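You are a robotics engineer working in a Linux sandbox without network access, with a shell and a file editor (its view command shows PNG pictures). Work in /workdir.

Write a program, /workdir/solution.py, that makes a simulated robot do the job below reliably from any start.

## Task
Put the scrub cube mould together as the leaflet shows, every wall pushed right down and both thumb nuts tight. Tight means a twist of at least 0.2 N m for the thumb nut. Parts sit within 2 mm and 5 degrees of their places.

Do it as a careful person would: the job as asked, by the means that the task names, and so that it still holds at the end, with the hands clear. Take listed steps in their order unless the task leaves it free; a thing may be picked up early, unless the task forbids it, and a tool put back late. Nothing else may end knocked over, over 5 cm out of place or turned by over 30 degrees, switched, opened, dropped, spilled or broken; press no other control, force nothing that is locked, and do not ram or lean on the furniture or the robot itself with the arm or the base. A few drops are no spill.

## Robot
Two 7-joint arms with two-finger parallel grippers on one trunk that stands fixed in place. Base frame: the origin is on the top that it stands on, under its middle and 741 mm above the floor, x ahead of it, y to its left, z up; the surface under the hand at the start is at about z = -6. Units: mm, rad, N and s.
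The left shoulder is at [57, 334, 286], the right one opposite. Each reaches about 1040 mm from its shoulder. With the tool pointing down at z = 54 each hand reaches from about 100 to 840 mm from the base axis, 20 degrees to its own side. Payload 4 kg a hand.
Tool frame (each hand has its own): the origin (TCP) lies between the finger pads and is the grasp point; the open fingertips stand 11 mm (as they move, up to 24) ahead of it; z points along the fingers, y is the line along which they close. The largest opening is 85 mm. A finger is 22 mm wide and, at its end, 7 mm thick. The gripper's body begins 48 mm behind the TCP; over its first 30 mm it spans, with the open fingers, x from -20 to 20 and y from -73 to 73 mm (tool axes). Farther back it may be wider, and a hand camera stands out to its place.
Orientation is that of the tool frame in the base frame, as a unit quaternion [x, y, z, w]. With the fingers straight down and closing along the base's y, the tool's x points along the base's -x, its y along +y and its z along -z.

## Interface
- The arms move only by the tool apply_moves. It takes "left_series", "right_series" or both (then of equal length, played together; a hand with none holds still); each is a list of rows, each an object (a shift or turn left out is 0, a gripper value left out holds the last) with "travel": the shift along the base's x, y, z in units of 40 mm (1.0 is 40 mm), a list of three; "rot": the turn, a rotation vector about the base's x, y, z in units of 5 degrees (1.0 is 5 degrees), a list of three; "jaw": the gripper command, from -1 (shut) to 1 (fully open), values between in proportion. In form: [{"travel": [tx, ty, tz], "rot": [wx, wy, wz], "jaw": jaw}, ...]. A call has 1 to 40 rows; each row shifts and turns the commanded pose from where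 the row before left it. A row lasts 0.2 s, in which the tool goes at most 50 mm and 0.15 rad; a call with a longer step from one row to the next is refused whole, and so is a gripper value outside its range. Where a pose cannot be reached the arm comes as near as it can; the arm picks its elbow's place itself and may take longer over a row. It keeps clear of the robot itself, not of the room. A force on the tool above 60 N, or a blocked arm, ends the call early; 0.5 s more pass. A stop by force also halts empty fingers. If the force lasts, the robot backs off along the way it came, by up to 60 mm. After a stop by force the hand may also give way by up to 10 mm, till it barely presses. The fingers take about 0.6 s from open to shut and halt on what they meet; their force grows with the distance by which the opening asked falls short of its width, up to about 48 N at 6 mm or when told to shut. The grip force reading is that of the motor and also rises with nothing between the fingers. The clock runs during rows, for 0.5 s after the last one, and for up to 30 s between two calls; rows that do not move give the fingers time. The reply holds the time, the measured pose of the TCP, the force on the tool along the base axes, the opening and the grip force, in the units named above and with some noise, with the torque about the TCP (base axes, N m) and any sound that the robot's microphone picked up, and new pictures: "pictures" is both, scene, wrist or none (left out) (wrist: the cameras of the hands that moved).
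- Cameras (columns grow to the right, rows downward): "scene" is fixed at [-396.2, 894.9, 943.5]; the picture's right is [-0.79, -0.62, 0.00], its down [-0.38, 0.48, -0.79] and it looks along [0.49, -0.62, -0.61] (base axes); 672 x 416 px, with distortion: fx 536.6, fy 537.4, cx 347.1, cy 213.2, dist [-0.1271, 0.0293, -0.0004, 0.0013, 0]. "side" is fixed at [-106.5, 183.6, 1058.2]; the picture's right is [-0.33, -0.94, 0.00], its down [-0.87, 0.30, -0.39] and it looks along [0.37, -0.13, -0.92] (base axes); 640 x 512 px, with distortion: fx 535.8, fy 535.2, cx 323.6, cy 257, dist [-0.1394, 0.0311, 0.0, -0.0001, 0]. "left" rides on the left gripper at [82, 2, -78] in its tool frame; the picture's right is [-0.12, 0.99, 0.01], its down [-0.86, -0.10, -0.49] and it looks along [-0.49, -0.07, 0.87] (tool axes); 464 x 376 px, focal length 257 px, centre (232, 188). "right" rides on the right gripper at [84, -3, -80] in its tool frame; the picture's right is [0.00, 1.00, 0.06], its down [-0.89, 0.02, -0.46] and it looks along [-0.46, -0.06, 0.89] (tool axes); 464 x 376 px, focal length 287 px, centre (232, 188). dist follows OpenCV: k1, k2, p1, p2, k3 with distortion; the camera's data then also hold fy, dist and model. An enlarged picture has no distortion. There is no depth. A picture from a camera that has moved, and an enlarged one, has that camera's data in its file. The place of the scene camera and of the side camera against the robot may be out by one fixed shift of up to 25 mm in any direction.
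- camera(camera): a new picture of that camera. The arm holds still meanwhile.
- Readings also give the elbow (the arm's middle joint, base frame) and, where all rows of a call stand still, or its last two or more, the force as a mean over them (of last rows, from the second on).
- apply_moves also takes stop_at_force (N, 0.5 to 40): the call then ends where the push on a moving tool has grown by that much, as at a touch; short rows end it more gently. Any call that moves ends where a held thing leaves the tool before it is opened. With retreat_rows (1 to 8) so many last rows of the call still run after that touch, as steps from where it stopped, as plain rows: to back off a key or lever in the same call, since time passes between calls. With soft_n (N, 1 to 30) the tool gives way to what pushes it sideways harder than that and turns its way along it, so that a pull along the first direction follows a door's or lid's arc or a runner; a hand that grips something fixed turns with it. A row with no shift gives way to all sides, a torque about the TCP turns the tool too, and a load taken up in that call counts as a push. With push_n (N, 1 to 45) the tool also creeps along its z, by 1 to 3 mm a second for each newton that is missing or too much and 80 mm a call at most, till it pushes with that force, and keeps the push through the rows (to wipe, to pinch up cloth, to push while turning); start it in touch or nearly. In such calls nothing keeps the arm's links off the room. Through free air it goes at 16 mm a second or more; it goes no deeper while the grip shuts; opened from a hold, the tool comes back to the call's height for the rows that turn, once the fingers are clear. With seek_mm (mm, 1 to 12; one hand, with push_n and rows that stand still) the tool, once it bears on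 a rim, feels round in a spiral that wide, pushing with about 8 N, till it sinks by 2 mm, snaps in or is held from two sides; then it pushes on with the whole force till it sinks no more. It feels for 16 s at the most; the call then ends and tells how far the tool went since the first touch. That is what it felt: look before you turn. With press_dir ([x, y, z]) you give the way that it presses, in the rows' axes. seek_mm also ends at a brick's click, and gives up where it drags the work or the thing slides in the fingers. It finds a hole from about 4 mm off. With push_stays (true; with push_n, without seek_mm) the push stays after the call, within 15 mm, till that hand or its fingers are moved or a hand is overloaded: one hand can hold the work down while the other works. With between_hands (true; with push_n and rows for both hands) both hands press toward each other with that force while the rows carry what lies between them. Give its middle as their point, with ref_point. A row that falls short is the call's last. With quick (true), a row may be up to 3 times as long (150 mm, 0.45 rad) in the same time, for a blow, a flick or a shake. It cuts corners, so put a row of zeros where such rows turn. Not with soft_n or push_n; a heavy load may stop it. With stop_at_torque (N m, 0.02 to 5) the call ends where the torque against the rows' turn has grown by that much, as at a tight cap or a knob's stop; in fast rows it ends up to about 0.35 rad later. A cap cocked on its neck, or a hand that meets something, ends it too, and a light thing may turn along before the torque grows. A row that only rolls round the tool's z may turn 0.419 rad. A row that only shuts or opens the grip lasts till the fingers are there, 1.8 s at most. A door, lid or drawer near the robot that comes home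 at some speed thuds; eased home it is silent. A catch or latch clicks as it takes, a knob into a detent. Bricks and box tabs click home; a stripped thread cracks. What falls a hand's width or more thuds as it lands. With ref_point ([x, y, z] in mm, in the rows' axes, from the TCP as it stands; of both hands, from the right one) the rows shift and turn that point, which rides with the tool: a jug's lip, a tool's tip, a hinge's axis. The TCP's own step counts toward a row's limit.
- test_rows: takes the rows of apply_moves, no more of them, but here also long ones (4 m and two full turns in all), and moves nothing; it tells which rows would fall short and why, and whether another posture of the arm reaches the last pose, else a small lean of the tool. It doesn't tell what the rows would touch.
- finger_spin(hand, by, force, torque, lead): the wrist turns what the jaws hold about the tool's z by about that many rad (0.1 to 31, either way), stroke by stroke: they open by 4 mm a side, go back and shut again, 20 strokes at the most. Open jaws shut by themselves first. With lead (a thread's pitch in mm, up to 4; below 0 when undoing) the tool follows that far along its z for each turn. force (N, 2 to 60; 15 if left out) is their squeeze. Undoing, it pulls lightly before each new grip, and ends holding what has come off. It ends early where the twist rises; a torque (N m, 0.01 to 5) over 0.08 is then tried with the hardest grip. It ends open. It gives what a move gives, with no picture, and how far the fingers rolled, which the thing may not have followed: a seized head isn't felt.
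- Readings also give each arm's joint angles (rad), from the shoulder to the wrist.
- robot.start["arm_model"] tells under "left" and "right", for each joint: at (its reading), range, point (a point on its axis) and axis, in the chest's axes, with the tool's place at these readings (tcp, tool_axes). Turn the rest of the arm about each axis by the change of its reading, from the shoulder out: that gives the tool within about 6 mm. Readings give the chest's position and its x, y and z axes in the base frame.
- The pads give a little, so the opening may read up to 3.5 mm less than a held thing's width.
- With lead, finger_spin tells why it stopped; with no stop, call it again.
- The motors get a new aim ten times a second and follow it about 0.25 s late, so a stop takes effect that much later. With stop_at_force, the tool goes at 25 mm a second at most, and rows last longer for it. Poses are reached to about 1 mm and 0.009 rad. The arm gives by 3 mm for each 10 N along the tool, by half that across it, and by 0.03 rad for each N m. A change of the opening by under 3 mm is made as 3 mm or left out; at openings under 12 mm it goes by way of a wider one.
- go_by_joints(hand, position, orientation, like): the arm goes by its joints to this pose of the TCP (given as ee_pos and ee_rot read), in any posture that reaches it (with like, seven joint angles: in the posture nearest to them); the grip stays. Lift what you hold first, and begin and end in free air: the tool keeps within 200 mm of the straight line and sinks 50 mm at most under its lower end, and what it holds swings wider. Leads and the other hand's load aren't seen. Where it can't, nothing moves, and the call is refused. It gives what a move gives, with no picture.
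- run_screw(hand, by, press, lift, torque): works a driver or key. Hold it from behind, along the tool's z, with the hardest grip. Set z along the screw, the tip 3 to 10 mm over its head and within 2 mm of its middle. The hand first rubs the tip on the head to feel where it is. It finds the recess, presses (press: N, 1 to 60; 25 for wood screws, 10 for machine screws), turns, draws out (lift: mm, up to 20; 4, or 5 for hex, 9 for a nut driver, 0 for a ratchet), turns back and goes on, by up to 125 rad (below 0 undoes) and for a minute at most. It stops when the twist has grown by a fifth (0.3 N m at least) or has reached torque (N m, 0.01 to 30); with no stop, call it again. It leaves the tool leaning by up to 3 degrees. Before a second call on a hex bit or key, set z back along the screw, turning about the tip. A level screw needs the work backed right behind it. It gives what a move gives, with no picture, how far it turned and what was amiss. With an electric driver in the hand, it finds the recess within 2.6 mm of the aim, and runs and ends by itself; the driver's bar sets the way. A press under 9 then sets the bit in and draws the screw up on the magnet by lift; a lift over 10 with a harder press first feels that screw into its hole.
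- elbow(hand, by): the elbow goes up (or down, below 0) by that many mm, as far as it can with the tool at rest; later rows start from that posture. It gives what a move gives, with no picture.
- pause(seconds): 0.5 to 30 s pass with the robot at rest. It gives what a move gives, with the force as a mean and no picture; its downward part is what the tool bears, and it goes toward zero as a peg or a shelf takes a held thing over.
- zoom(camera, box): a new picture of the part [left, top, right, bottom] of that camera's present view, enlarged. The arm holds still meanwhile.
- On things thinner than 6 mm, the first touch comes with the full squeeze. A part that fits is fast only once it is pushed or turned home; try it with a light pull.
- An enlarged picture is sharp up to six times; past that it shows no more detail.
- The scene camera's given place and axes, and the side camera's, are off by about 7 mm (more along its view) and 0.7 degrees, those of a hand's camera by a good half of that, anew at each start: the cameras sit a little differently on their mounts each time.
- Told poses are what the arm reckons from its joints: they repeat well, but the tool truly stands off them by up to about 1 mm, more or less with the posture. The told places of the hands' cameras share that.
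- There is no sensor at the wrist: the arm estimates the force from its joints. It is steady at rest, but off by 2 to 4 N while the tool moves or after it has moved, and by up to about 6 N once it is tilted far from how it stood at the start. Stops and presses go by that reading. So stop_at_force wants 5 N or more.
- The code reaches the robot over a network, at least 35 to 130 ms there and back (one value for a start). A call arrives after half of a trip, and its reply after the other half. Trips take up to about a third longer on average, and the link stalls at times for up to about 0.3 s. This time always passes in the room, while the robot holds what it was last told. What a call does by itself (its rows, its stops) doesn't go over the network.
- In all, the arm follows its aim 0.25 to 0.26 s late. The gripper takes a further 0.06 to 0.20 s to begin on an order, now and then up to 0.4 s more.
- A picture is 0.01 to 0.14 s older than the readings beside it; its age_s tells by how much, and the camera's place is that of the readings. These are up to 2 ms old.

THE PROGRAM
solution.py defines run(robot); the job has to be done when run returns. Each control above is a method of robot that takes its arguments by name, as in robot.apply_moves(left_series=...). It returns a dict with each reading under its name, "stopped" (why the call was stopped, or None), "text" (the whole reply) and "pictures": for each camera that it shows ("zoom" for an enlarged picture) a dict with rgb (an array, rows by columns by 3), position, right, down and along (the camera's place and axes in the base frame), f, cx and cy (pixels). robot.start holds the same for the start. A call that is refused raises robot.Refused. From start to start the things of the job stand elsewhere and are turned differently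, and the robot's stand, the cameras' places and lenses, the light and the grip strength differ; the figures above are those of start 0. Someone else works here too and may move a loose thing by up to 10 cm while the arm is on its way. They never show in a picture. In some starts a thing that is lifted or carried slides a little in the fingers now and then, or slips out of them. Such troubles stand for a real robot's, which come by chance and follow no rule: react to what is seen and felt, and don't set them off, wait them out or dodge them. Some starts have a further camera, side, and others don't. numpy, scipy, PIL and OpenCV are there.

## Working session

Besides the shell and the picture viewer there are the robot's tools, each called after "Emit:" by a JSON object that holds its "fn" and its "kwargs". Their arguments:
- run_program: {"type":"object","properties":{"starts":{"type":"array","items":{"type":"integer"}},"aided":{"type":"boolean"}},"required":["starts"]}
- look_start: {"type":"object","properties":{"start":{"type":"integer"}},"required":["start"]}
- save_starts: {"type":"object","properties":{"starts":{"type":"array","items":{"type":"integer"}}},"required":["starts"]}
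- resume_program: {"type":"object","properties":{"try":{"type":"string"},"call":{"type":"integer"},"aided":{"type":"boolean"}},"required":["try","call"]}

Start 0 reads:
clock: 0.0
left_ee_pos: [471.0, 271.9, 256.7]
left_ee_rot: [-0.002, 1.0, -0.001, 0.001]
left_force: [0.0, 0.0, 0.0]
left_wrist_torque: [0.0, 0.0, 0.0]
left_gripper_width: 85.1
left_finger_force: 0.1
left_joint angles: [-0.637, 0.604, -1.258, 1.639, 0.588, 1.335, 2.426]
left_elbow: [242.0, 477.1, 634.9]
right_ee_pos: [431.1, -159.4, 242.3]
right_ee_rot: [0.0, 1.0, -0.001, 0.0]
right_force: [0.0, 0.0, 0.0]
right_wrist_torque: [0.0, 0.0, 0.0]
right_gripper_width: 85.1
right_finger_force: 0.1
right_joint angles: [-0.08, 0.387, -0.703, 1.696, 0.272, 1.157, 2.445]
right_elbow: [214.2, -348.9, 677.2]
chest position: [-0.0, -0.0, 285.6]
chest axes: [[1.0, 0.0004, 0.0], [-0.0004, 1.0, 0.0], [0.0, 0.0, 1.0]]
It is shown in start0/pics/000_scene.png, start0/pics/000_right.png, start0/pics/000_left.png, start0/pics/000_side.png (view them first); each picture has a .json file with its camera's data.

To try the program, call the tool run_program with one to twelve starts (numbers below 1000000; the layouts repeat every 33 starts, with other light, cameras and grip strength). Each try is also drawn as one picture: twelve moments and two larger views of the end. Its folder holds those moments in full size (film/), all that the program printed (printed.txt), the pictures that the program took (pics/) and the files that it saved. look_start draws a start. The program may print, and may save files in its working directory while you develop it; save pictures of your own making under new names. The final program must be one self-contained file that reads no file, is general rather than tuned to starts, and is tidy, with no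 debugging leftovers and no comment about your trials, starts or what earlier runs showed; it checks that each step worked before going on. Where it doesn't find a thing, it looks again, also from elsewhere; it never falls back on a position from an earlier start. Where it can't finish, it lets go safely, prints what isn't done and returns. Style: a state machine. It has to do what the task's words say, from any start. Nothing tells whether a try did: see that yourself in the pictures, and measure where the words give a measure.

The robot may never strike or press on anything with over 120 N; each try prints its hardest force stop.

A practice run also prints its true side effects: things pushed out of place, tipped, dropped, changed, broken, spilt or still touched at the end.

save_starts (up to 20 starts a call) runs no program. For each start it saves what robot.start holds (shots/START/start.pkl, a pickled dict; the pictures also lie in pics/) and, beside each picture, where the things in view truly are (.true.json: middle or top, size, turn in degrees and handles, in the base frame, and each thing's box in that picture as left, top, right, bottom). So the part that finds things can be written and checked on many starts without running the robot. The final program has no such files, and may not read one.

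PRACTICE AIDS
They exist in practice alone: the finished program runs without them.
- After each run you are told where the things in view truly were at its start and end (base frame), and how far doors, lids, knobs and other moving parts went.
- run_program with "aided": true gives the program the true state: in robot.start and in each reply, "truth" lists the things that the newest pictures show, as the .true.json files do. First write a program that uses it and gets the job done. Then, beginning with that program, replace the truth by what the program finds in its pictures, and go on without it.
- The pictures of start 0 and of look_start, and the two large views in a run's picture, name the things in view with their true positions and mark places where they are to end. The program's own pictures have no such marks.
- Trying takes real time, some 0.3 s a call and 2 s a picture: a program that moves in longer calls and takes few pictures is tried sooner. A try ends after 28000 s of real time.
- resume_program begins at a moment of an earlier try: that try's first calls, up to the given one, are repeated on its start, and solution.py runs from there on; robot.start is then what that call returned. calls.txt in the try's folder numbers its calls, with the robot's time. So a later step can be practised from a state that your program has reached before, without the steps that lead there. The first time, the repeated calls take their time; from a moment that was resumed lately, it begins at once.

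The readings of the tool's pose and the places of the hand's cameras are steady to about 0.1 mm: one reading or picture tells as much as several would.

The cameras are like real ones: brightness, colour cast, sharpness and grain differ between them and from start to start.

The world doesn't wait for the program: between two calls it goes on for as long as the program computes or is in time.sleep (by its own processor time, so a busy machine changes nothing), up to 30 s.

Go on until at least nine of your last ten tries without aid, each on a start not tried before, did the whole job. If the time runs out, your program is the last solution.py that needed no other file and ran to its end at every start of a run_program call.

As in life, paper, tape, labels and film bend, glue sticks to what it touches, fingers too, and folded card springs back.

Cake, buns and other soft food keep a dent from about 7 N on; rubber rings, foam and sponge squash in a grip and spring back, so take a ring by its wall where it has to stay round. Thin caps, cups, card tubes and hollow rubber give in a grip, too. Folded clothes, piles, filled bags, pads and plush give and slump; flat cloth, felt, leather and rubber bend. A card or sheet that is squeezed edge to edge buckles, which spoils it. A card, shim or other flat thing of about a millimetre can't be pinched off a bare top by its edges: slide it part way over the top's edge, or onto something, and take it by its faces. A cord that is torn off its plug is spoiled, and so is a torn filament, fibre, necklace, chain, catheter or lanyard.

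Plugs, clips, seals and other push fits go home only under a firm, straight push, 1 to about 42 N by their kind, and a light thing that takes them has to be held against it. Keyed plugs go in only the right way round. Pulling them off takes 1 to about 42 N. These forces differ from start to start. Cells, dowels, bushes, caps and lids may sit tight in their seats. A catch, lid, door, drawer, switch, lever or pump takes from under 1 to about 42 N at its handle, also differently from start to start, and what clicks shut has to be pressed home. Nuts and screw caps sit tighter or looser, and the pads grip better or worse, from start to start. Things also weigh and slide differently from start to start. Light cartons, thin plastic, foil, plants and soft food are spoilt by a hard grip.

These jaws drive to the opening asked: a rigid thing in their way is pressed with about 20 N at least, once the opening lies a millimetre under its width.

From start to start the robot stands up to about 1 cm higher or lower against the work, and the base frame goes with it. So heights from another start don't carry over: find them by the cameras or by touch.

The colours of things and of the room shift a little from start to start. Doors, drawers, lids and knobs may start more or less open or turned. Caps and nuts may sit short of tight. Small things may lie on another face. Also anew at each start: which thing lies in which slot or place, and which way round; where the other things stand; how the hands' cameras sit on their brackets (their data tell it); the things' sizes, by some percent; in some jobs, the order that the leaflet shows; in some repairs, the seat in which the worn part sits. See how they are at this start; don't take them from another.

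```bash
cd /workdir; ls -laR . | head -50; for f in start0/pics/*.json; do echo $f; cat $f; echo; done; nproc; python3 -V
```

```text
.:
total 16
drwxr-xr-x  4 agent agent 4096 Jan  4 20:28 .
drwxr-xr-x 22 root  root  4096 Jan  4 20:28 ..
drwxr-xr-x  2 agent agent 4096 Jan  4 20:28 pics
drwxr-xr-x  3 agent agent 4096 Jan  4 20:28 start0

./pics:
total 8
drwxr-xr-x 2 agent agent 4096 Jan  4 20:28 .
drwxr-xr-x 4 agent agent 4096 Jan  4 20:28 ..

./start0:
total 12
drwxr-xr-x 3 agent agent 4096 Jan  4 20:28 .
drwxr-xr-x 4 agent agent 4096 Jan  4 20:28 ..
drwxr-xr-x 2 agent agent 4096 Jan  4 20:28 pics

./start0/pics:
total 1268
drwxr-xr-x 2 agent agent   4096 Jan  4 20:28 .
drwxr-xr-x 3 agent agent   4096 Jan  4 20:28 ..
-rw-r--r-- 1 agent agent    196 Jan  1  1970 000_left.json
-rw-r--r-- 1 agent agent 212392 Jan  1  1970 000_left.png
-rw-r--r-- 1 agent agent    195 Jan  1  1970 000_right.json
-rw-r--r-- 1 agent agent 214779 Jan  1  1970 000_right.png
-rw-r--r-- 1 agent agent    276 Jan  1  1970 000_scene.json
-rw-r--r-- 1 agent agent 377088 Jan  1  1970 000_scene.png
-rw-r--r-- 1 agent agent    274 Jan  1  1970 000_side.json
-rw-r--r-- 1 agent agent 459079 Jan  1  1970 000_side.png
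start0/pics/000_left.json
{"position": [389.6, 273.8, 334.0], "right": [0.1116, 0.9937, -0.0139], "down": [0.8648, -0.0901, 0.494], "along": [0.4897, -0.0671, -0.8693], "f": 256.8, "cx": 232.0, "cy": 188.0, "age_s": 0.109}
start0/pics/000_right.json
{"position": [347.2, -163.6, 322.2], "right": [0.0036, 0.9978, -0.0666], "down": [0.89, 0.0272, 0.4551], "along": [0.4559, -0.0609, -0.8879], "f": 287.0, "cx": 232.0, "cy": 188.0, "age_s": 0.096}
start0/pics/000_scene.json
{"position": [-396.2, 894.9, 943.5], "right": [-0.7867, -0.6173, 0.0], "down": [-0.3795, 0.4836, -0.7887], "along": [0.4869, -0.6205, -0.6147], "f": 536.6, "cx": 347.1, "cy": 213.2, "fy": 537.4, "dist": [-0.1271, 0.0293, -0.0004, 0.0013, 0], "model": "radial", "age_s": 0.093}
start0/pics/000_side.json
{"position": [-106.5, 183.6, 1058.2], "right": [-0.3294, -0.9442, 0.0], "down": [-0.8698, 0.3034, -0.3891], "along": [0.3674, -0.1282, -0.9212], "f": 535.8, "cx": 323.6, "cy": 257.0, "fy": 535.2, "dist": [-0.1394, 0.0311, 0.0, -0.0001, 0], "model": "radial", "age_s": 0.095}
2
Python 3.13.15
```

View /workdir/start0/pics/000_scene.png

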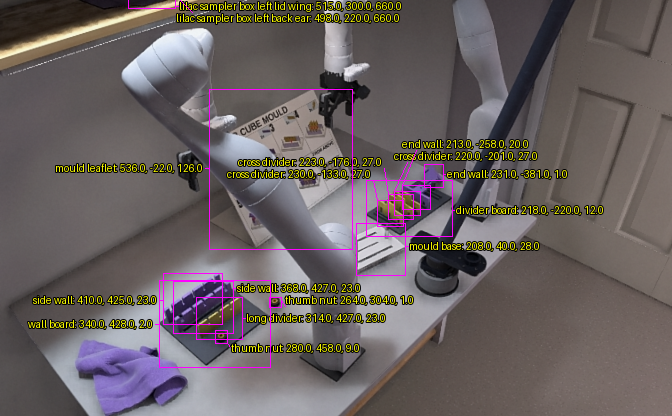

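View /workdir/start0/pics/000_side.png

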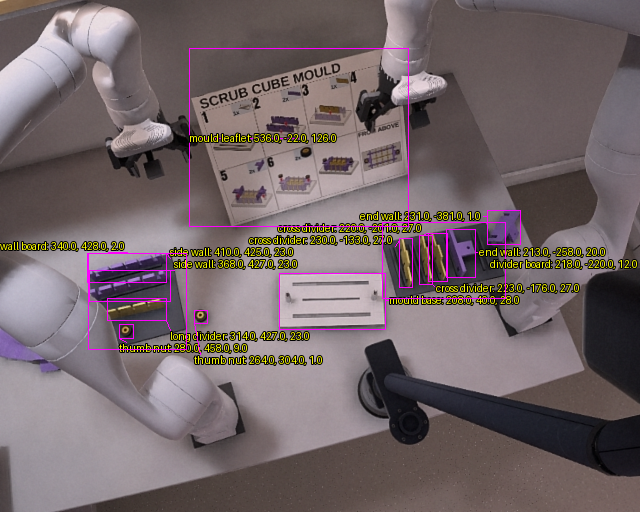

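View /workdir/start0/pics/000_left.png

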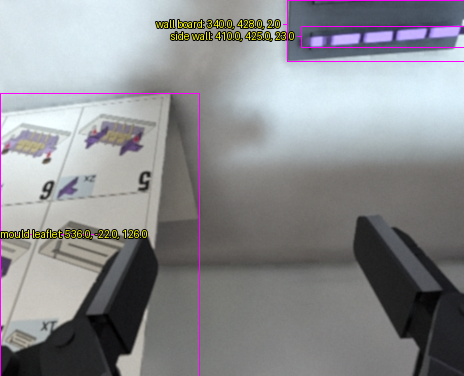

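View /workdir/start0/pics/000_right.png

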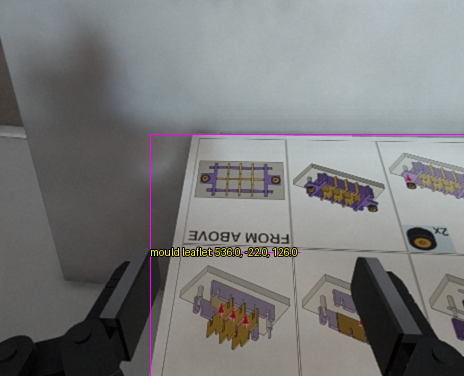

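Emit:
{"fn": "save_starts", "kwargs": {"starts": [0,1,2,3,4,5,6,7,8,9,10,11,12,13,14,15,16,17,18,19]}}

```text
shots/0: start.pkl, pics/000_scene.true.json, pics/000_right.true.json, pics/000_left.true.json, pics/000_side.true.json
shots/1: start.pkl, pics/000_scene.true.json, pics/000_right.true.json, pics/000_left.true.json, pics/000_side.true.json
shots/2: start.pkl, pics/000_scene.true.json, pics/000_right.true.json, pics/000_left.true.json, pics/000_side.true.json
shots/3: start.pkl, pics/000_scene.true.json, pics/000_right.true.json, pics/000_left.true.json, pics/000_side.true.json
shots/4: start.pkl, pics/000_scene.true.json, pics/000_right.true.json, pics/000_left.true.json, pics/000_side.true.json
shots/5: start.pkl, pics/000_scene.true.json, pics/000_right.true.json, pics/000_left.true.json, pics/000_side.true.json
shots/6: start.pkl, pics/000_scene.true.json, pics/000_right.true.json, pics/000_left.true.json, pics/000_side.true.json
shots/7: start.pkl, pics/000_scene.true.json, pics/000_right.true.json, pics/000_left.true.json, pics/000_side.true.json
shots/8: start.pkl, pics/000_scene.true.json, pics/000_right.true.json, pics/000_left.true.json, pics/000_side.true.json
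shots/9: start.pkl, pics/000_scene.true.json, pics/000_right.true.json, pics/000_left.true.json, pics/000_side.true.json
shots/10: start.pkl, pics/000_scene.true.json, pics/000_right.true.json, pics/000_left.true.json, pics/000_side.true.json
shots/11: start.pkl, pics/000_scene.true.json, pics/000_right.true.json, pics/000_left.true.json, pics/000_side.true.json
shots/12: start.pkl, pics/000_scene.true.json, pics/000_right.true.json, pics/000_left.true.json, pics/000_side.true.json
shots/13: start.pkl, pics/000_scene.true.json, pics/000_right.true.json, pics/000_left.true.json, pics/000_side.true.json
shots/14: start.pkl, pics/000_scene.true.json, pics/000_right.true.json, pics/000_left.true.json, pics/000_side.true.json
shots/15: start.pkl, pics/000_scene.true.json, pics/000_right.true.json, pics/000_left.true.json, pics/000_side.true.json
shots/16: start.pkl, pics/000_scene.true.json, pics/000_right.true.json, pics/000_left.true.json, pics/000_side.true.json
shots/17: start.pkl, pics/000_scene.true.json, pics/000_right.true.json, pics/000_left.true.json, pics/000_side.true.json
shots/18: start.pkl, pics/000_scene.true.json, pics/000_right.true.json, pics/000_left.true.json, pics/000_side.true.json
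shots/19: start.pkl, pics/000_scene.true.json, pics/000_right.true.json, pics/000_left.true.json, pics/000_side.true.json
```

```bash
cd /workdir; ls -R shots | head -40; cat shots/0/pics/*side*.true.json
```

```text
shots:
0
1
10
11
12
13
14
15
16
17
18
19
2
3
4
5
6
7
8
9

shots/0:
pics
start.pkl

shots/0/pics:
000_left.json
000_left.png
000_left.true.json
000_right.json
000_right.png
000_right.true.json
000_scene.json
000_scene.png
000_scene.true.json
000_side.json
000_side.png
000_side.true.json

{"time_s": 0.0, "things": [{"name": "mould base", "centre": [208.0, 40.0, 28.0], "size": [213.0, 111.0, 68.0], "yaw": -108.0, "tilt": 0, "foot_top_z": [-6.0, 62.0], "box": [279, 273, 385, 329]}, {"name": "side wall", "centre": [368.0, 427.0, 23.0], "size": [158.0, 7.0, 44.0], "yaw": 87.0, "tilt": 0, "foot_top_z": [1.0, 46.0], "box": [89, 270, 170, 301]}, {"name": "long divider", "centre": [314.0, 427.0, 23.0], "size": [117.0, 4.0, 44.0], "yaw": 85.0, "tilt": 0, "foot_top_z": [1.0, 46.0], "box": [107, 298, 166, 320]}, {"name": "side wall", "centre": [410.0, 425.0, 23.0], "size": [158.0, 7.0, 44.0], "yaw": 87.0, "tilt": 0, "foot_top_z": [1.0, 46.0], "box": [87, 253, 166, 282]}, {"name": "cross divider", "centre": [230.0, -133.0, 27.0], "size": [98.0, 4.0, 52.0], "yaw": 168.0, "tilt": 0, "foot_top_z": [1.0, 53.0], "box": [399, 238, 412, 287]}, {"name": "cross divider", "centre": [223.0, -176.0, 27.0], "size": [98.0, 4.0, 52.0], "yaw": 167.0, "tilt": 0, "foot_top_z": [1.0, 53.0], "box": [419, 235, 432, 284]}, {"name": "cross divider", "centre": [220.0, -201.0, 27.0], "size": [98.0, 4.0, 52.0], "yaw": 173.0, "tilt": 0, "foot_top_z": [1.0, 53.0], "box": [428, 233, 447, 281]}, {"name": "end wall", "centre": [213.0, -258.0, 20.0], "size": [98.0, 39.0, 37.0], "yaw": 173.0, "tilt": 0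, "foot_top_z": [1.0, 38.0], "box": [446, 229, 475, 277]}, {"name": "end wall", "centre": [231.0, -381.0, 1.0], "size": [98.0, 39.0, 37.0], "yaw": 127.0, "tilt": 46, "foot_top_z": [-30.0, 32.0], "box": [487, 210, 520, 244]}, {"name": "thumb nut", "centre": [280.0, 458.0, 9.0], "size": [25.0, 25.0, 15.0], "yaw": 165.0, "tilt": 0, "foot_top_z": [1.0, 16.0], "box": [119, 324, 133, 338]}, {"name": "thumb nut", "centre": [264.0, 304.0, 1.0], "size": [25.0, 25.0, 15.0], "yaw": 81.0, "tilt": 0, "foot_top_z": [-6.0, 9.0], "box": [194, 310, 207, 323]}, {"name": "mould leaflet", "centre": [536.0, -22.0, 126.0], "size": [420.0, 193.0, 265.0], "yaw": -90.0, "tilt": 0, "foot_top_z": [-6.0, 259.0], "box": [189, 48, 408, 226]}, {"name": "wall board", "centre": [340.0, 428.0, 2.0], "size": [185.0, 176.0, 17.0], "yaw": -93.0, "tilt": 0, "foot_top_z": [-6.0, 10.0], "box": [88, 253, 186, 349]}, {"name": "divider board", "centre": [218.0, -220.0, 12.0], "size": [241.0, 130.0, 37.0], "yaw": -97.0, "tilt": 0, "foot_top_z": [-6.0, 31.0], "box": [382, 222, 505, 298]}, {"name": "lilac sampler box left lid wing", "centre": [515.0, 300.0, 660.0], "handles": [[504.0, 310.0, 660.0]], "moves": "turns", "axis": [0.08, 1.0, 0.0], "pivot": [530.0, 296.0, 660.0], "now": 0.0, "shut_open": [90.0, 0.0]}, {"name": "lilac sampler box left back ear", "centre": [498.0, 220.0, 660.0], "handles": [[508.0, 237.0, 660.0]], "moves": "turns", "axis": [1.0, -0.08, 0.0], "pivot": [495.0, 195.0, 660.0], "now": 0.0, "shut_open": [90.0, 0.0]}]}
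```

Emit:
{"fn": "save_starts", "kwargs": {"starts": [20,21,22,23,24,25,26,27,28,29,30,31,32,33,34,66]}}

```text
shots/20: start.pkl, pics/000_scene.true.json, pics/000_right.true.json, pics/000_left.true.json, pics/000_side.true.json
shots/21: start.pkl, pics/000_scene.true.json, pics/000_right.true.json, pics/000_left.true.json, pics/000_side.true.json
shots/22: start.pkl, pics/000_scene.true.json, pics/000_right.true.json, pics/000_left.true.json, pics/000_side.true.json
shots/23: start.pkl, pics/000_scene.true.json, pics/000_right.true.json, pics/000_left.true.json, pics/000_side.true.json
shots/24: start.pkl, pics/000_scene.true.json, pics/000_right.true.json, pics/000_left.true.json, pics/000_side.true.json
shots/25: start.pkl, pics/000_scene.true.json, pics/000_right.true.json, pics/000_left.true.json, pics/000_side.true.json
shots/26: start.pkl, pics/000_scene.true.json, pics/000_right.true.json, pics/000_left.true.json, pics/000_side.true.json
shots/27: start.pkl, pics/000_scene.true.json, pics/000_right.true.json, pics/000_left.true.json, pics/000_side.true.json
shots/28: start.pkl, pics/000_scene.true.json, pics/000_right.true.json, pics/000_left.true.json, pics/000_side.true.json
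shots/29: start.pkl, pics/000_scene.true.json, pics/000_right.true.json, pics/000_left.true.json, pics/000_side.true.json
shots/30: start.pkl, pics/000_scene.true.json, pics/000_right.true.json, pics/000_left.true.json, pics/000_side.true.json
shots/31: start.pkl, pics/000_scene.true.json, pics/000_right.true.json, pics/000_left.true.json, pics/000_side.true.json
shots/32: start.pkl, pics/000_scene.true.json, pics/000_right.true.json, pics/000_left.true.json, pics/000_side.true.json
shots/33: start.pkl, pics/000_scene.true.json, pics/000_right.true.json, pics/000_left.true.json, pics/000_side.true.json
shots/34: start.pkl, pics/000_scene.true.json, pics/000_right.true.json, pics/000_left.true.json, pics/000_side.true.json
shots/66: start.pkl, pics/000_scene.true.json, pics/000_right.true.json, pics/000_left.true.json, pics/000_side.true.json
```

```bash
cd /workdir; mkdir -p dev; cat > dev/lay.py <<'E'
import json,glob,sys,os
for s in map(int,sys.argv[1:]):
    th={}
    for f in glob.glob(f'shots/{s}/pics/*.true.json'):
        for t in json.load(open(f))['things']:
            th[(t['name'],tuple(t.get('centre',t.get('top',[]))))]=t
    print('== start',s, 'side' if os.path.exists(f'shots/{s}/pics/000_side.png') else 'noside')
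    for k in sorted(th):
        t=th[k]
        if 'size' in t: print('  ',t['name'],k[1],t['size'],t.get('yaw'),t.get('tilt'),t.get('foot_top_z'))
E
python3 dev/lay.py 1 2 3 4 5 6 7 33 34 66; python3 -c "
import pickle
d=pickle.load(open('shots/0/start.pkl','rb'))
for k,v in d.items():
    if k!='pictures': print(k,v)
for k,v in d['pictures'].items(): print(k,{a:b for a,b in v.items() if a!='rgb'})
"
```

```text
== start 1 side
   cross divider (250.0, -192.0, 28.0) [107.0, 4.0, 57.0] -168.0 0 [0.0, 56.0]
   cross divider (250.0, -147.0, 28.0) [107.0, 4.0, 57.0] -168.0 0 [0.0, 56.0]
   cross divider (261.0, -222.0, 28.0) [107.0, 4.0, 57.0] -167.0 0 [0.0, 56.0]
   divider board (266.0, -242.0, 12.0) [263.0, 142.0, 40.0] -77.0 0 [-8.0, 32.0]
   end wall (275.0, -283.0, 20.0) [107.0, 42.0, 40.0] -167.0 0 [0.0, 40.0]
   end wall (297.0, -396.0, 13.0) [107.0, 42.0, 40.0] 12.0 90 [-8.0, 34.0]
   long divider (289.0, 407.0, 24.0) [127.0, 4.0, 49.0] 90.0 0 [0.0, 48.0]
   mould base (229.0, 63.0, 29.0) [232.0, 121.0, 75.0] 132.0 0 [-8.0, 66.0]
   mould leaflet (549.0, -27.0, 124.0) [420.0, 193.0, 265.0] -104.0 0 [-8.0, 257.0]
   side wall (317.0, 402.0, 24.0) [172.0, 8.0, 49.0] 85.0 0 [0.0, 48.0]
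   side wall (362.0, 398.0, 24.0) [172.0, 8.0, 49.0] 85.0 0 [0.0, 48.0]
   thumb nut (193.0, 359.0, 8.0) [27.0, 27.0, 16.0] -160.0 0 [0.0, 16.0]
   thumb nut (198.0, 440.0, 8.0) [27.0, 27.0, 16.0] -154.0 0 [0.0, 16.0]
   wall board (286.0, 405.0, 1.0) [202.0, 192.0, 18.0] -95.0 0 [-8.0, 10.0]
== start 2 side
   cross divider (214.0, -94.0, 29.0) [98.0, 4.0, 52.0] -174.0 0 [3.0, 55.0]
   cross divider (220.0, -116.0, 29.0) [98.0, 4.0, 52.0] -173.0 0 [3.0, 55.0]
   cross divider (222.0, -177.0, 29.0) [98.0, 4.0, 52.0] -174.0 0 [3.0, 55.0]
   divider board (224.0, -196.0, 14.0) [241.0, 130.0, 37.0] -84.0 0 [-5.0, 32.0]
   end wall (165.0, -258.0, 8.0) [98.0, 39.0, 37.0] 168.0 43 [-19.0, 35.0]
   end wall (259.0, -322.0, 4.0) [98.0, 39.0, 37.0] -6.0 33 [-22.0, 30.0]
   long divider (248.0, 485.0, 25.0) [117.0, 4.0, 44.0] 104.0 0 [3.0, 47.0]
   mould base (225.0, 126.0, 30.0) [213.0, 111.0, 68.0] 24.0 0 [-5.0, 64.0]
   mould leaflet (542.0, 26.0, 128.0) [420.0, 193.0, 265.0] -92.0 0 [-5.0, 261.0]
   side wall (289.0, 495.0, 25.0) [158.0, 7.0, 44.0] 104.0 0 [3.0, 47.0]
   side wall (329.0, 505.0, 25.0) [158.0, 7.0, 44.0] 104.0 0 [3.0, 47.0]
   thumb nut (132.0, 450.0, 3.0) [25.0, 25.0, 15.0] -8.0 0 [-5.0, 10.0]
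   thumb nut (167.0, 344.0, 3.0) [25.0, 25.0, 15.0] 43.0 0 [-5.0, 10.0]
   wall board (262.0, 488.0, 4.0) [185.0, 176.0, 17.0] -76.0 0 [-5.0, 12.0]
== start 3 side
   cross divider (195.0, -425.0, 32.0) [99.0, 4.0, 52.0] 177.0 0 [6.0, 58.0]
   cross divider (197.0, -383.0, 32.0) [99.0, 4.0, 52.0] 177.0 0 [6.0, 58.0]
   cross divider (199.0, -342.0, 32.0) [99.0, 4.0, 52.0] 177.0 0 [6.0, 58.0]
   divider board (194.0, -444.0, 17.0) [242.0, 130.0, 37.0] -93.0 0 [-1.0, 36.0]
   end wall (127.0, -567.0, 7.0) [99.0, 39.0, 37.0] -11.0 33 [-19.0, 34.0]
   end wall (193.0, -483.0, 25.0) [99.0, 39.0, 37.0] 177.0 0 [6.0, 43.0]
   long divider (305.0, 171.0, 28.0) [117.0, 4.0, 45.0] 98.0 0 [6.0, 51.0]
   mould base (236.0, -222.0, 33.0) [214.0, 112.0, 69.0] -167.0 0 [-1.0, 67.0]
   mould leaflet (542.0, -308.0, 131.0) [420.0, 193.0, 265.0] -101.0 0 [-1.0, 264.0]
   side wall (347.0, 176.0, 28.0) [158.0, 7.0, 45.0] 98.0 0 [6.0, 51.0]
   side wall (388.0, 182.0, 28.0) [158.0, 7.0, 45.0] 98.0 0 [6.0, 51.0]
   thumb nut (187.0, 120.0, 6.0) [25.0, 25.0, 15.0] 143.0 0 [-1.0, 14.0]
   thumb nut (272.0, 181.0, 14.0) [25.0, 25.0, 15.0] -24.0 0 [6.0, 21.0]
   wall board (319.0, 172.0, 7.0) [186.0, 177.0, 17.0] -82.0 0 [-1.0, 15.0]
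== start 4 side
   cross divider (254.0, -136.0, 35.0) [112.0, 4.0, 59.0] -173.0 0 [5.0, 65.0]
   cross divider (259.0, -184.0, 35.0) [112.0, 4.0, 59.0] -173.0 0 [5.0, 65.0]
   cross divider (265.0, -231.0, 35.0) [112.0, 4.0, 59.0] -173.0 0 [5.0, 65.0]
   divider board (267.0, -252.0, 18.0) [275.0, 148.0, 42.0] -83.0 0 [-3.0, 39.0]
   end wall (272.0, -296.0, 27.0) [112.0, 44.0, 42.0] -173.0 0 [5.0, 48.0]
   end wall (329.0, -345.0, 16.0) [112.0, 44.0, 42.0] 63.0 30 [-13.0, 46.0]
   long divider (230.0, 401.0, 31.0) [133.0, 4.0, 51.0] 99.0 0 [5.0, 56.0]
   mould base (211.0, 68.0, 36.0) [244.0, 127.0, 78.0] 98.0 0 [-3.0, 75.0]
   mould leaflet (582.0, -12.0, 130.0) [420.0, 193.0, 265.0] -85.0 0 [-3.0, 262.0]
   side wall (277.0, 408.0, 31.0) [180.0, 8.0, 51.0] 99.0 0 [5.0, 56.0]
   side wall (324.0, 416.0, 31.0) [180.0, 8.0, 51.0] 99.0 0 [5.0, 56.0]
   thumb nut (168.0, 439.0, 14.0) [29.0, 29.0, 17.0] -161.0 0 [5.0, 22.0]
   thumb nut (196.0, 359.0, 14.0) [29.0, 29.0, 17.0] 162.0 0 [5.0, 22.0]
   wall board (246.0, 403.0, 6.0) [212.0, 201.0, 19.0] -81.0 0 [-3.0, 16.0]
== start 5 side
   cross divider (211.0, -297.0, 33.0) [103.0, 4.0, 54.0] -168.0 0 [5.0, 60.0]
   cross divider (220.0, -340.0, 33.0) [103.0, 4.0, 54.0] -168.0 0 [5.0, 60.0]
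   cross divider (229.0, -383.0, 33.0) [103.0, 4.0, 54.0] -168.0 0 [5.0, 60.0]
   divider board (233.0, -402.0, 17.0) [253.0, 136.0, 39.0] -78.0 0 [-2.0, 37.0]
   end wall (242.0, -441.0, 25.0) [103.0, 41.0, 39.0] -168.0 0 [5.0, 44.0]
   end wall (308.0, -545.0, 6.0) [103.0, 41.0, 39.0] 131.0 48 [-27.0, 40.0]
   long divider (207.0, 231.0, 29.0) [122.0, 4.0, 47.0] 100.0 0 [5.0, 52.0]
   mould base (221.0, -121.0, 33.0) [223.0, 117.0, 72.0] -74.0 0 [-2.0, 69.0]
   mould leaflet (508.0, -230.0, 130.0) [420.0, 193.0, 265.0] -74.0 0 [-2.0, 263.0]
   side wall (276.0, 244.0, 29.0) [165.0, 8.0, 47.0] 102.0 0 [5.0, 52.0]
   side wall (318.0, 253.0, 29.0) [165.0, 8.0, 47.0] 102.0 0 [5.0, 52.0]
   thumb nut (136.0, 214.0, 10.0) [26.0, 26.0, 16.0] -80.0 90 [-6.0, 26.0]
   thumb nut (240.0, 149.0, 13.0) [26.0, 26.0, 16.0] -41.0 0 [5.0, 21.0]
   wall board (247.0, 238.0, 6.0) [194.0, 185.0, 17.0] -78.0 0 [-2.0, 15.0]
== start 6 side
   cross divider (201.0, -303.0, 35.0) [104.0, 4.0, 55.0] -157.0 0 [8.0, 63.0]
   cross divider (219.0, -344.0, 35.0) [104.0, 4.0, 55.0] -157.0 0 [8.0, 63.0]
   cross divider (236.0, -384.0, 35.0) [104.0, 4.0, 55.0] -157.0 0 [8.0, 63.0]
   divider board (244.0, -402.0, 20.0) [255.0, 137.0, 39.0] -67.0 0 [0.0, 39.0]
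   end wall (153.0, -524.0, 5.0) [104.0, 41.0, 39.0] 61.0 43 [-23.0, 34.0]
   end wall (249.0, -424.0, 26.0) [104.0, 41.0, 39.0] -151.0 4 [5.0, 47.0]
   long divider (224.0, 242.0, 31.0) [124.0, 4.0, 47.0] 91.0 0 [8.0, 55.0]
   mould base (254.0, -96.0, 36.0) [226.0, 118.0, 72.0] 132.0 0 [0.0, 72.0]
   mould leaflet (544.0, -188.0, 133.0) [420.0, 193.0, 265.0] -79.0 0 [0.0, 265.0]
   side wall (268.0, 242.0, 31.0) [167.0, 8.0, 47.0] 91.0 0 [8.0, 55.0]
   side wall (312.0, 242.0, 31.0) [167.0, 8.0, 47.0] 91.0 0 [8.0, 55.0]
   thumb nut (156.0, 308.0, 16.0) [27.0, 27.0, 16.0] -116.0 0 [8.0, 24.0]
   thumb nut (217.0, 149.0, 16.0) [27.0, 27.0, 16.0] 10.0 0 [8.0, 24.0]
   wall board (238.0, 242.0, 9.0) [196.0, 187.0, 18.0] -89.0 0 [0.0, 18.0]
== start 7 side
   cross divider (224.0, -302.0, 35.0) [104.0, 4.0, 55.0] 173.0 0 [8.0, 63.0]
   cross divider (232.0, -240.0, 35.0) [104.0, 4.0, 55.0] 172.0 0 [8.0, 63.0]
   cross divider (241.0, -186.0, 35.0) [104.0, 4.0, 55.0] 173.0 0 [8.0, 63.0]
   divider board (223.0, -303.0, 19.0) [256.0, 138.0, 39.0] -98.0 0 [0.0, 39.0]
   end wall (218.0, -344.0, 27.0) [104.0, 41.0, 39.0] 172.0 0 [8.0, 47.0]
   end wall (237.0, -447.0, 9.0) [104.0, 41.0, 39.0] -167.0 52 [-20.0, 37.0]
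   long divider (286.0, 335.0, 31.0) [124.0, 4.0, 47.0] 83.0 0 [8.0, 55.0]
   mould base (213.0, 42.0, 36.0) [226.0, 118.0, 73.0] -103.0 0 [0.0, 72.0]
   mould leaflet (503.0, -84.0, 132.0) [420.0, 193.0, 265.0] -104.0 0 [0.0, 265.0]
   side wall (329.0, 344.0, 31.0) [167.0, 8.0, 47.0] 90.0 0 [8.0, 55.0]
   side wall (390.0, 334.0, 31.0) [167.0, 8.0, 47.0] 90.0 0 [8.0, 55.0]
   thumb nut (206.0, 261.0, 8.0) [27.0, 27.0, 16.0] -143.0 0 [0.0, 15.0]
   thumb nut (257.0, 335.0, 15.0) [27.0, 27.0, 16.0] -78.0 0 [8.0, 23.0]
   wall board (316.0, 334.0, 9.0) [197.0, 187.0, 18.0] -90.0 0 [0.0, 17.0]
== start 33 side
   cross divider (220.0, -201.0, 27.0) [98.0, 4.0, 52.0] 173.0 0 [1.0, 53.0]
   cross divider (223.0, -176.0, 27.0) [98.0, 4.0, 52.0] 167.0 0 [1.0, 53.0]
   cross divider (230.0, -133.0, 27.0) [98.0, 4.0, 52.0] 168.0 0 [1.0, 53.0]
   divider board (218.0, -220.0, 12.0) [241.0, 130.0, 37.0] -97.0 0 [-6.0, 31.0]
   end wall (213.0, -258.0, 20.0) [98.0, 39.0, 37.0] 173.0 0 [1.0, 38.0]
   end wall (230.0, -384.0, 1.0) [98.0, 39.0, 37.0] 126.0 46 [-30.0, 32.0]
   long divider (314.0, 427.0, 23.0) [117.0, 4.0, 44.0] 85.0 0 [1.0, 46.0]
   mould base (208.0, 40.0, 28.0) [213.0, 111.0, 68.0] -108.0 0 [-6.0, 62.0]
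   mould leaflet (536.0, -22.0, 126.0) [420.0, 193.0, 265.0] -90.0 0 [-6.0, 259.0]
   side wall (368.0, 427.0, 23.0) [158.0, 7.0, 44.0] 87.0 0 [1.0, 46.0]
   side wall (410.0, 425.0, 23.0) [158.0, 7.0, 44.0] 87.0 0 [1.0, 46.0]
   thumb nut (264.0, 304.0, 1.0) [25.0, 25.0, 15.0] 81.0 0 [-6.0, 9.0]
   thumb nut (280.0, 458.0, 9.0) [25.0, 25.0, 15.0] 165.0 0 [1.0, 16.0]
   wall board (340.0, 428.0, 2.0) [185.0, 176.0, 17.0] -93.0 0 [-6.0, 10.0]
== start 34 side
   cross divider (250.0, -192.0, 28.0) [107.0, 4.0, 57.0] -168.0 0 [0.0, 56.0]
   cross divider (250.0, -147.0, 28.0) [107.0, 4.0, 57.0] -168.0 0 [0.0, 56.0]
   cross divider (261.0, -222.0, 28.0) [107.0, 4.0, 57.0] -167.0 0 [0.0, 56.0]
   divider board (266.0, -242.0, 12.0) [263.0, 142.0, 40.0] -77.0 0 [-8.0, 32.0]
   end wall (275.0, -283.0, 20.0) [107.0, 42.0, 40.0] -167.0 0 [0.0, 40.0]
   end wall (289.0, -360.0, 20.0) [107.0, 42.0, 40.0] 13.0 7 [-3.0, 44.0]
   long divider (289.0, 407.0, 24.0) [127.0, 4.0, 49.0] 90.0 0 [0.0, 48.0]
   mould base (229.0, 63.0, 29.0) [232.0, 121.0, 75.0] 132.0 0 [-8.0, 66.0]
   mould leaflet (549.0, -27.0, 124.0) [420.0, 193.0, 265.0] -104.0 0 [-8.0, 257.0]
   side wall (317.0, 402.0, 24.0) [172.0, 8.0, 49.0] 85.0 0 [0.0, 48.0]
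   side wall (362.0, 398.0, 24.0) [172.0, 8.0, 49.0] 85.0 0 [0.0, 48.0]
   thumb nut (193.0, 359.0, 8.0) [27.0, 27.0, 16.0] -160.0 0 [0.0, 16.0]
   thumb nut (198.0, 440.0, 8.0) [27.0, 27.0, 16.0] -154.0 0 [0.0, 16.0]
   wall board (286.0, 405.0, 1.0) [202.0, 192.0, 18.0] -95.0 0 [-8.0, 10.0]
== start 66 side
   cross divider (220.0, -201.0, 27.0) [98.0, 4.0, 52.0] 173.0 0 [1.0, 53.0]
   cross divider (223.0, -176.0, 27.0) [98.0, 4.0, 52.0] 167.0 0 [1.0, 53.0]
   cross divider (230.0, -133.0, 27.0) [98.0, 4.0, 52.0] 168.0 0 [1.0, 53.0]
   divider board (218.0, -220.0, 12.0) [241.0, 130.0, 37.0] -97.0 0 [-6.0, 31.0]
   end wall (213.0, -258.0, 20.0) [98.0, 39.0, 37.0] 173.0 0 [1.0, 38.0]
   end wall (231.0, -380.0, 1.0) [98.0, 39.0, 37.0] 122.0 46 [-30.0, 32.0]
   long divider (314.0, 427.0, 23.0) [117.0, 4.0, 44.0] 85.0 0 [1.0, 46.0]
   mould base (208.0, 40.0, 28.0) [213.0, 111.0, 68.0] -108.0 0 [-6.0, 62.0]
   mould leaflet (536.0, -22.0, 126.0) [420.0, 193.0, 265.0] -90.0 0 [-6.0, 259.0]
   side wall (368.0, 427.0, 23.0) [158.0, 7.0, 44.0] 87.0 0 [1.0, 46.0]
   side wall (410.0, 425.0, 23.0) [158.0, 7.0, 44.0] 87.0 0 [1.0, 46.0]
   thumb nut (264.0, 304.0, 1.0) [25.0, 25.0, 15.0] 81.0 0 [-6.0, 9.0]
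   thumb nut (280.0, 458.0, 9.0) [25.0, 25.0, 15.0] 165.0 0 [1.0, 16.0]
   wall board (340.0, 428.0, 2.0) [185.0, 176.0, 17.0] -93.0 0 [-6.0, 10.0]
stopped None
text clock: 0.0
left_ee_pos: [471.0, 271.9, 256.7]
left_ee_rot: [-0.002, 1.0, -0.001, 0.001]
left_force: [0.0, 0.0, 0.0]
left_wrist_torque: [0.0, 0.0, 0.0]
left_gripper_width: 85.1
left_finger_force: 0.1
left_joint angles: [-0.637, 0.604, -1.258, 1.639, 0.588, 1.335, 2.426]
left_elbow: [242.0, 477.1, 634.9]
right_ee_pos: [431.1, -159.4, 242.3]
right_ee_rot: [0.0, 1.0, -0.001, 0.0]
right_force: [0.0, 0.0, 0.0]
right_wrist_torque: [0.0, 0.0, 0.0]
right_gripper_width: 85.1
right_finger_force: 0.1
right_joint angles: [-0.08, 0.387, -0.703, 1.696, 0.272, 1.157, 2.445]
right_elbow: [214.2, -348.9, 677.2]
chest position: [-0.0, -0.0, 285.6]
chest axes: [[1.0, 0.0004, 0.0], [-0.0004, 1.0, 0.0], [0.0, 0.0, 1.0]]
clock 0.0
left_ee_pos [471.0, 271.9, 256.7]
left_ee_rot [-0.002, 1.0, -0.001, 0.001]
left_force [0.0, 0.0, 0.0]
left_wrist_torque [0.0, 0.0, 0.0]
left_gripper_width 85.1
left_finger_force 0.1
left_joint angles [-0.637, 0.604, -1.258, 1.639, 0.588, 1.335, 2.426]
left_elbow [242.0, 477.1, 634.9]
right_ee_pos [431.1, -159.4, 242.3]
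right_ee_rot [0.0, 1.0, -0.001, 0.0]
right_force [0.0, 0.0, 0.0]
right_wrist_torque [0.0, 0.0, 0.0]
right_gripper_width 85.1
right_finger_force 0.1
right_joint angles [-0.08, 0.387, -0.703, 1.696, 0.272, 1.157, 2.445]
right_elbow [214.2, -348.9, 677.2]
chest position [-0.0, -0.0, 285.6]
chest axes [[1.0, 0.0004, 0.0], [-0.0004, 1.0, 0.0], [0.0, 0.0, 1.0]]
arm_model {'left': {'at': [-0.6367, 0.60458, -1.25803, 1.63939, 0.5887, 1.33605, 2.42653], 'range': [[-3.05433, 3.05433], [-2.19911, 2.19911], [-3.05433, 3.05433], [0.03491, 2.53073], [-3.05433, 3.05433], [-2.04204, 2.04204], [-3.05433, 3.05433]], 'point': [[60.0, 330.0, -128.3], [56.8, 334.3, 0.0], [149.2, 410.5, 173.1], [242.5, 477.1, 349.7], [393.0, 340.0, 305.0], [470.9, 272.4, 280.5], [471.0, 272.0, 113.1]], 'axis': [[0.0, 0.0, -1.0], [-0.5946, 0.804, 0.0], [0.457, 0.338, 0.8228], [0.4465, 0.7129, -0.5408], [0.7361, -0.6362, -0.2309], [0.6538, 0.7567, -0.0006], [0.001, -0.0016, -1.0]], 'slides': [False, False, False, False, False, False, False], 'tcp': [471.1, 271.8, -29.0], 'tool_axes': [[-1.0, -0.0025, -0.001], [-0.0025, 1.0, -0.0016], [0.001, -0.0016, -1.0]]}, 'right': {'at': [-0.07941, 0.38764, -0.70284, 1.69733, 0.2714, 1.15733, 2.44451], 'range': [[-3.05433, 3.05433], [-2.19911, 2.19911], [-3.05433, 3.05433], [0.03491, 2.53073], [-3.05433, 3.05433], [-2.04204, 2.04204], [-3.05433, 3.05433]], 'point': [[60.0, -330.0, -128.3], [59.6, -335.4, 0.0], [138.3, -348.0, 194.8], [214.2, -349.2, 391.1], [357.1, -221.6, 308.7], [431.3, -159.2, 266.1], [431.1, -159.4, 98.6]], 'axis': [[0.0, 0.0, 1.0], [0.0794, 0.9968, 0.0], [-0.3768, 0.03, -0.9258], [-0.536, 0.8081, 0.2443], [-0.7019, -0.5874, 0.4029], [-0.6422, 0.7666, -0.0011], [0.0003, 0.0016, 1.0]], 'slides': [False, False, False, False, False, False, False], 'tcp': [431.1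, -159.6, -43.5], 'tool_axes': [[-1.0, -0.0001, 0.0003], [-0.0001, 1.0, -0.0016], [-0.0003, -0.0016, -1.0]]}}
scene {'position': array([-396.2,  894.9,  943.5]), 'right': array([-0.7867, -0.6173,  0.    ]), 'down': array([-0.3795,  0.4836, -0.7887]), 'along': array([ 0.4869, -0.6205, -0.6147]), 'f': 536.6, 'cx': 347.1, 'cy': 213.2, 'fy': 537.4, 'dist': array([-0.1271,  0.0293, -0.0004,  0.0013,  0.    ]), 'model': 'radial', 'age_s': 0.093}
right {'position': array([ 347.2, -163.6,  322.2]), 'right': array([ 0.0036,  0.9978, -0.0666]), 'down': array([0.89  , 0.0272, 0.4551]), 'along': array([ 0.4559, -0.0609, -0.8879]), 'f': 287.0, 'cx': 232.0, 'cy': 188.0, 'age_s': 0.096}
left {'position': array([389.6, 273.8, 334. ]), 'right': array([ 0.1116,  0.9937, -0.0139]), 'down': array([ 0.8648, -0.0901,  0.494 ]), 'along': array([ 0.4897, -0.0671, -0.8693]), 'f': 256.8, 'cx': 232.0, 'cy': 188.0, 'age_s': 0.109}
side {'position': array([-106.5,  183.6, 1058.2]), 'right': array([-0.3294, -0.9442,  0.    ]), 'down': array([-0.8698,  0.3034, -0.3891]), 'along': array([ 0.3674, -0.1282, -0.9212]), 'f': 535.8, 'cx': 323.6, 'cy': 257.0, 'fy': 535.2, 'dist': array([-1.394e-01,  3.110e-02,  0.000e+00, -1.000e-04,  0.000e+00]), 'model': 'radial', 'age_s': 0.095}
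```

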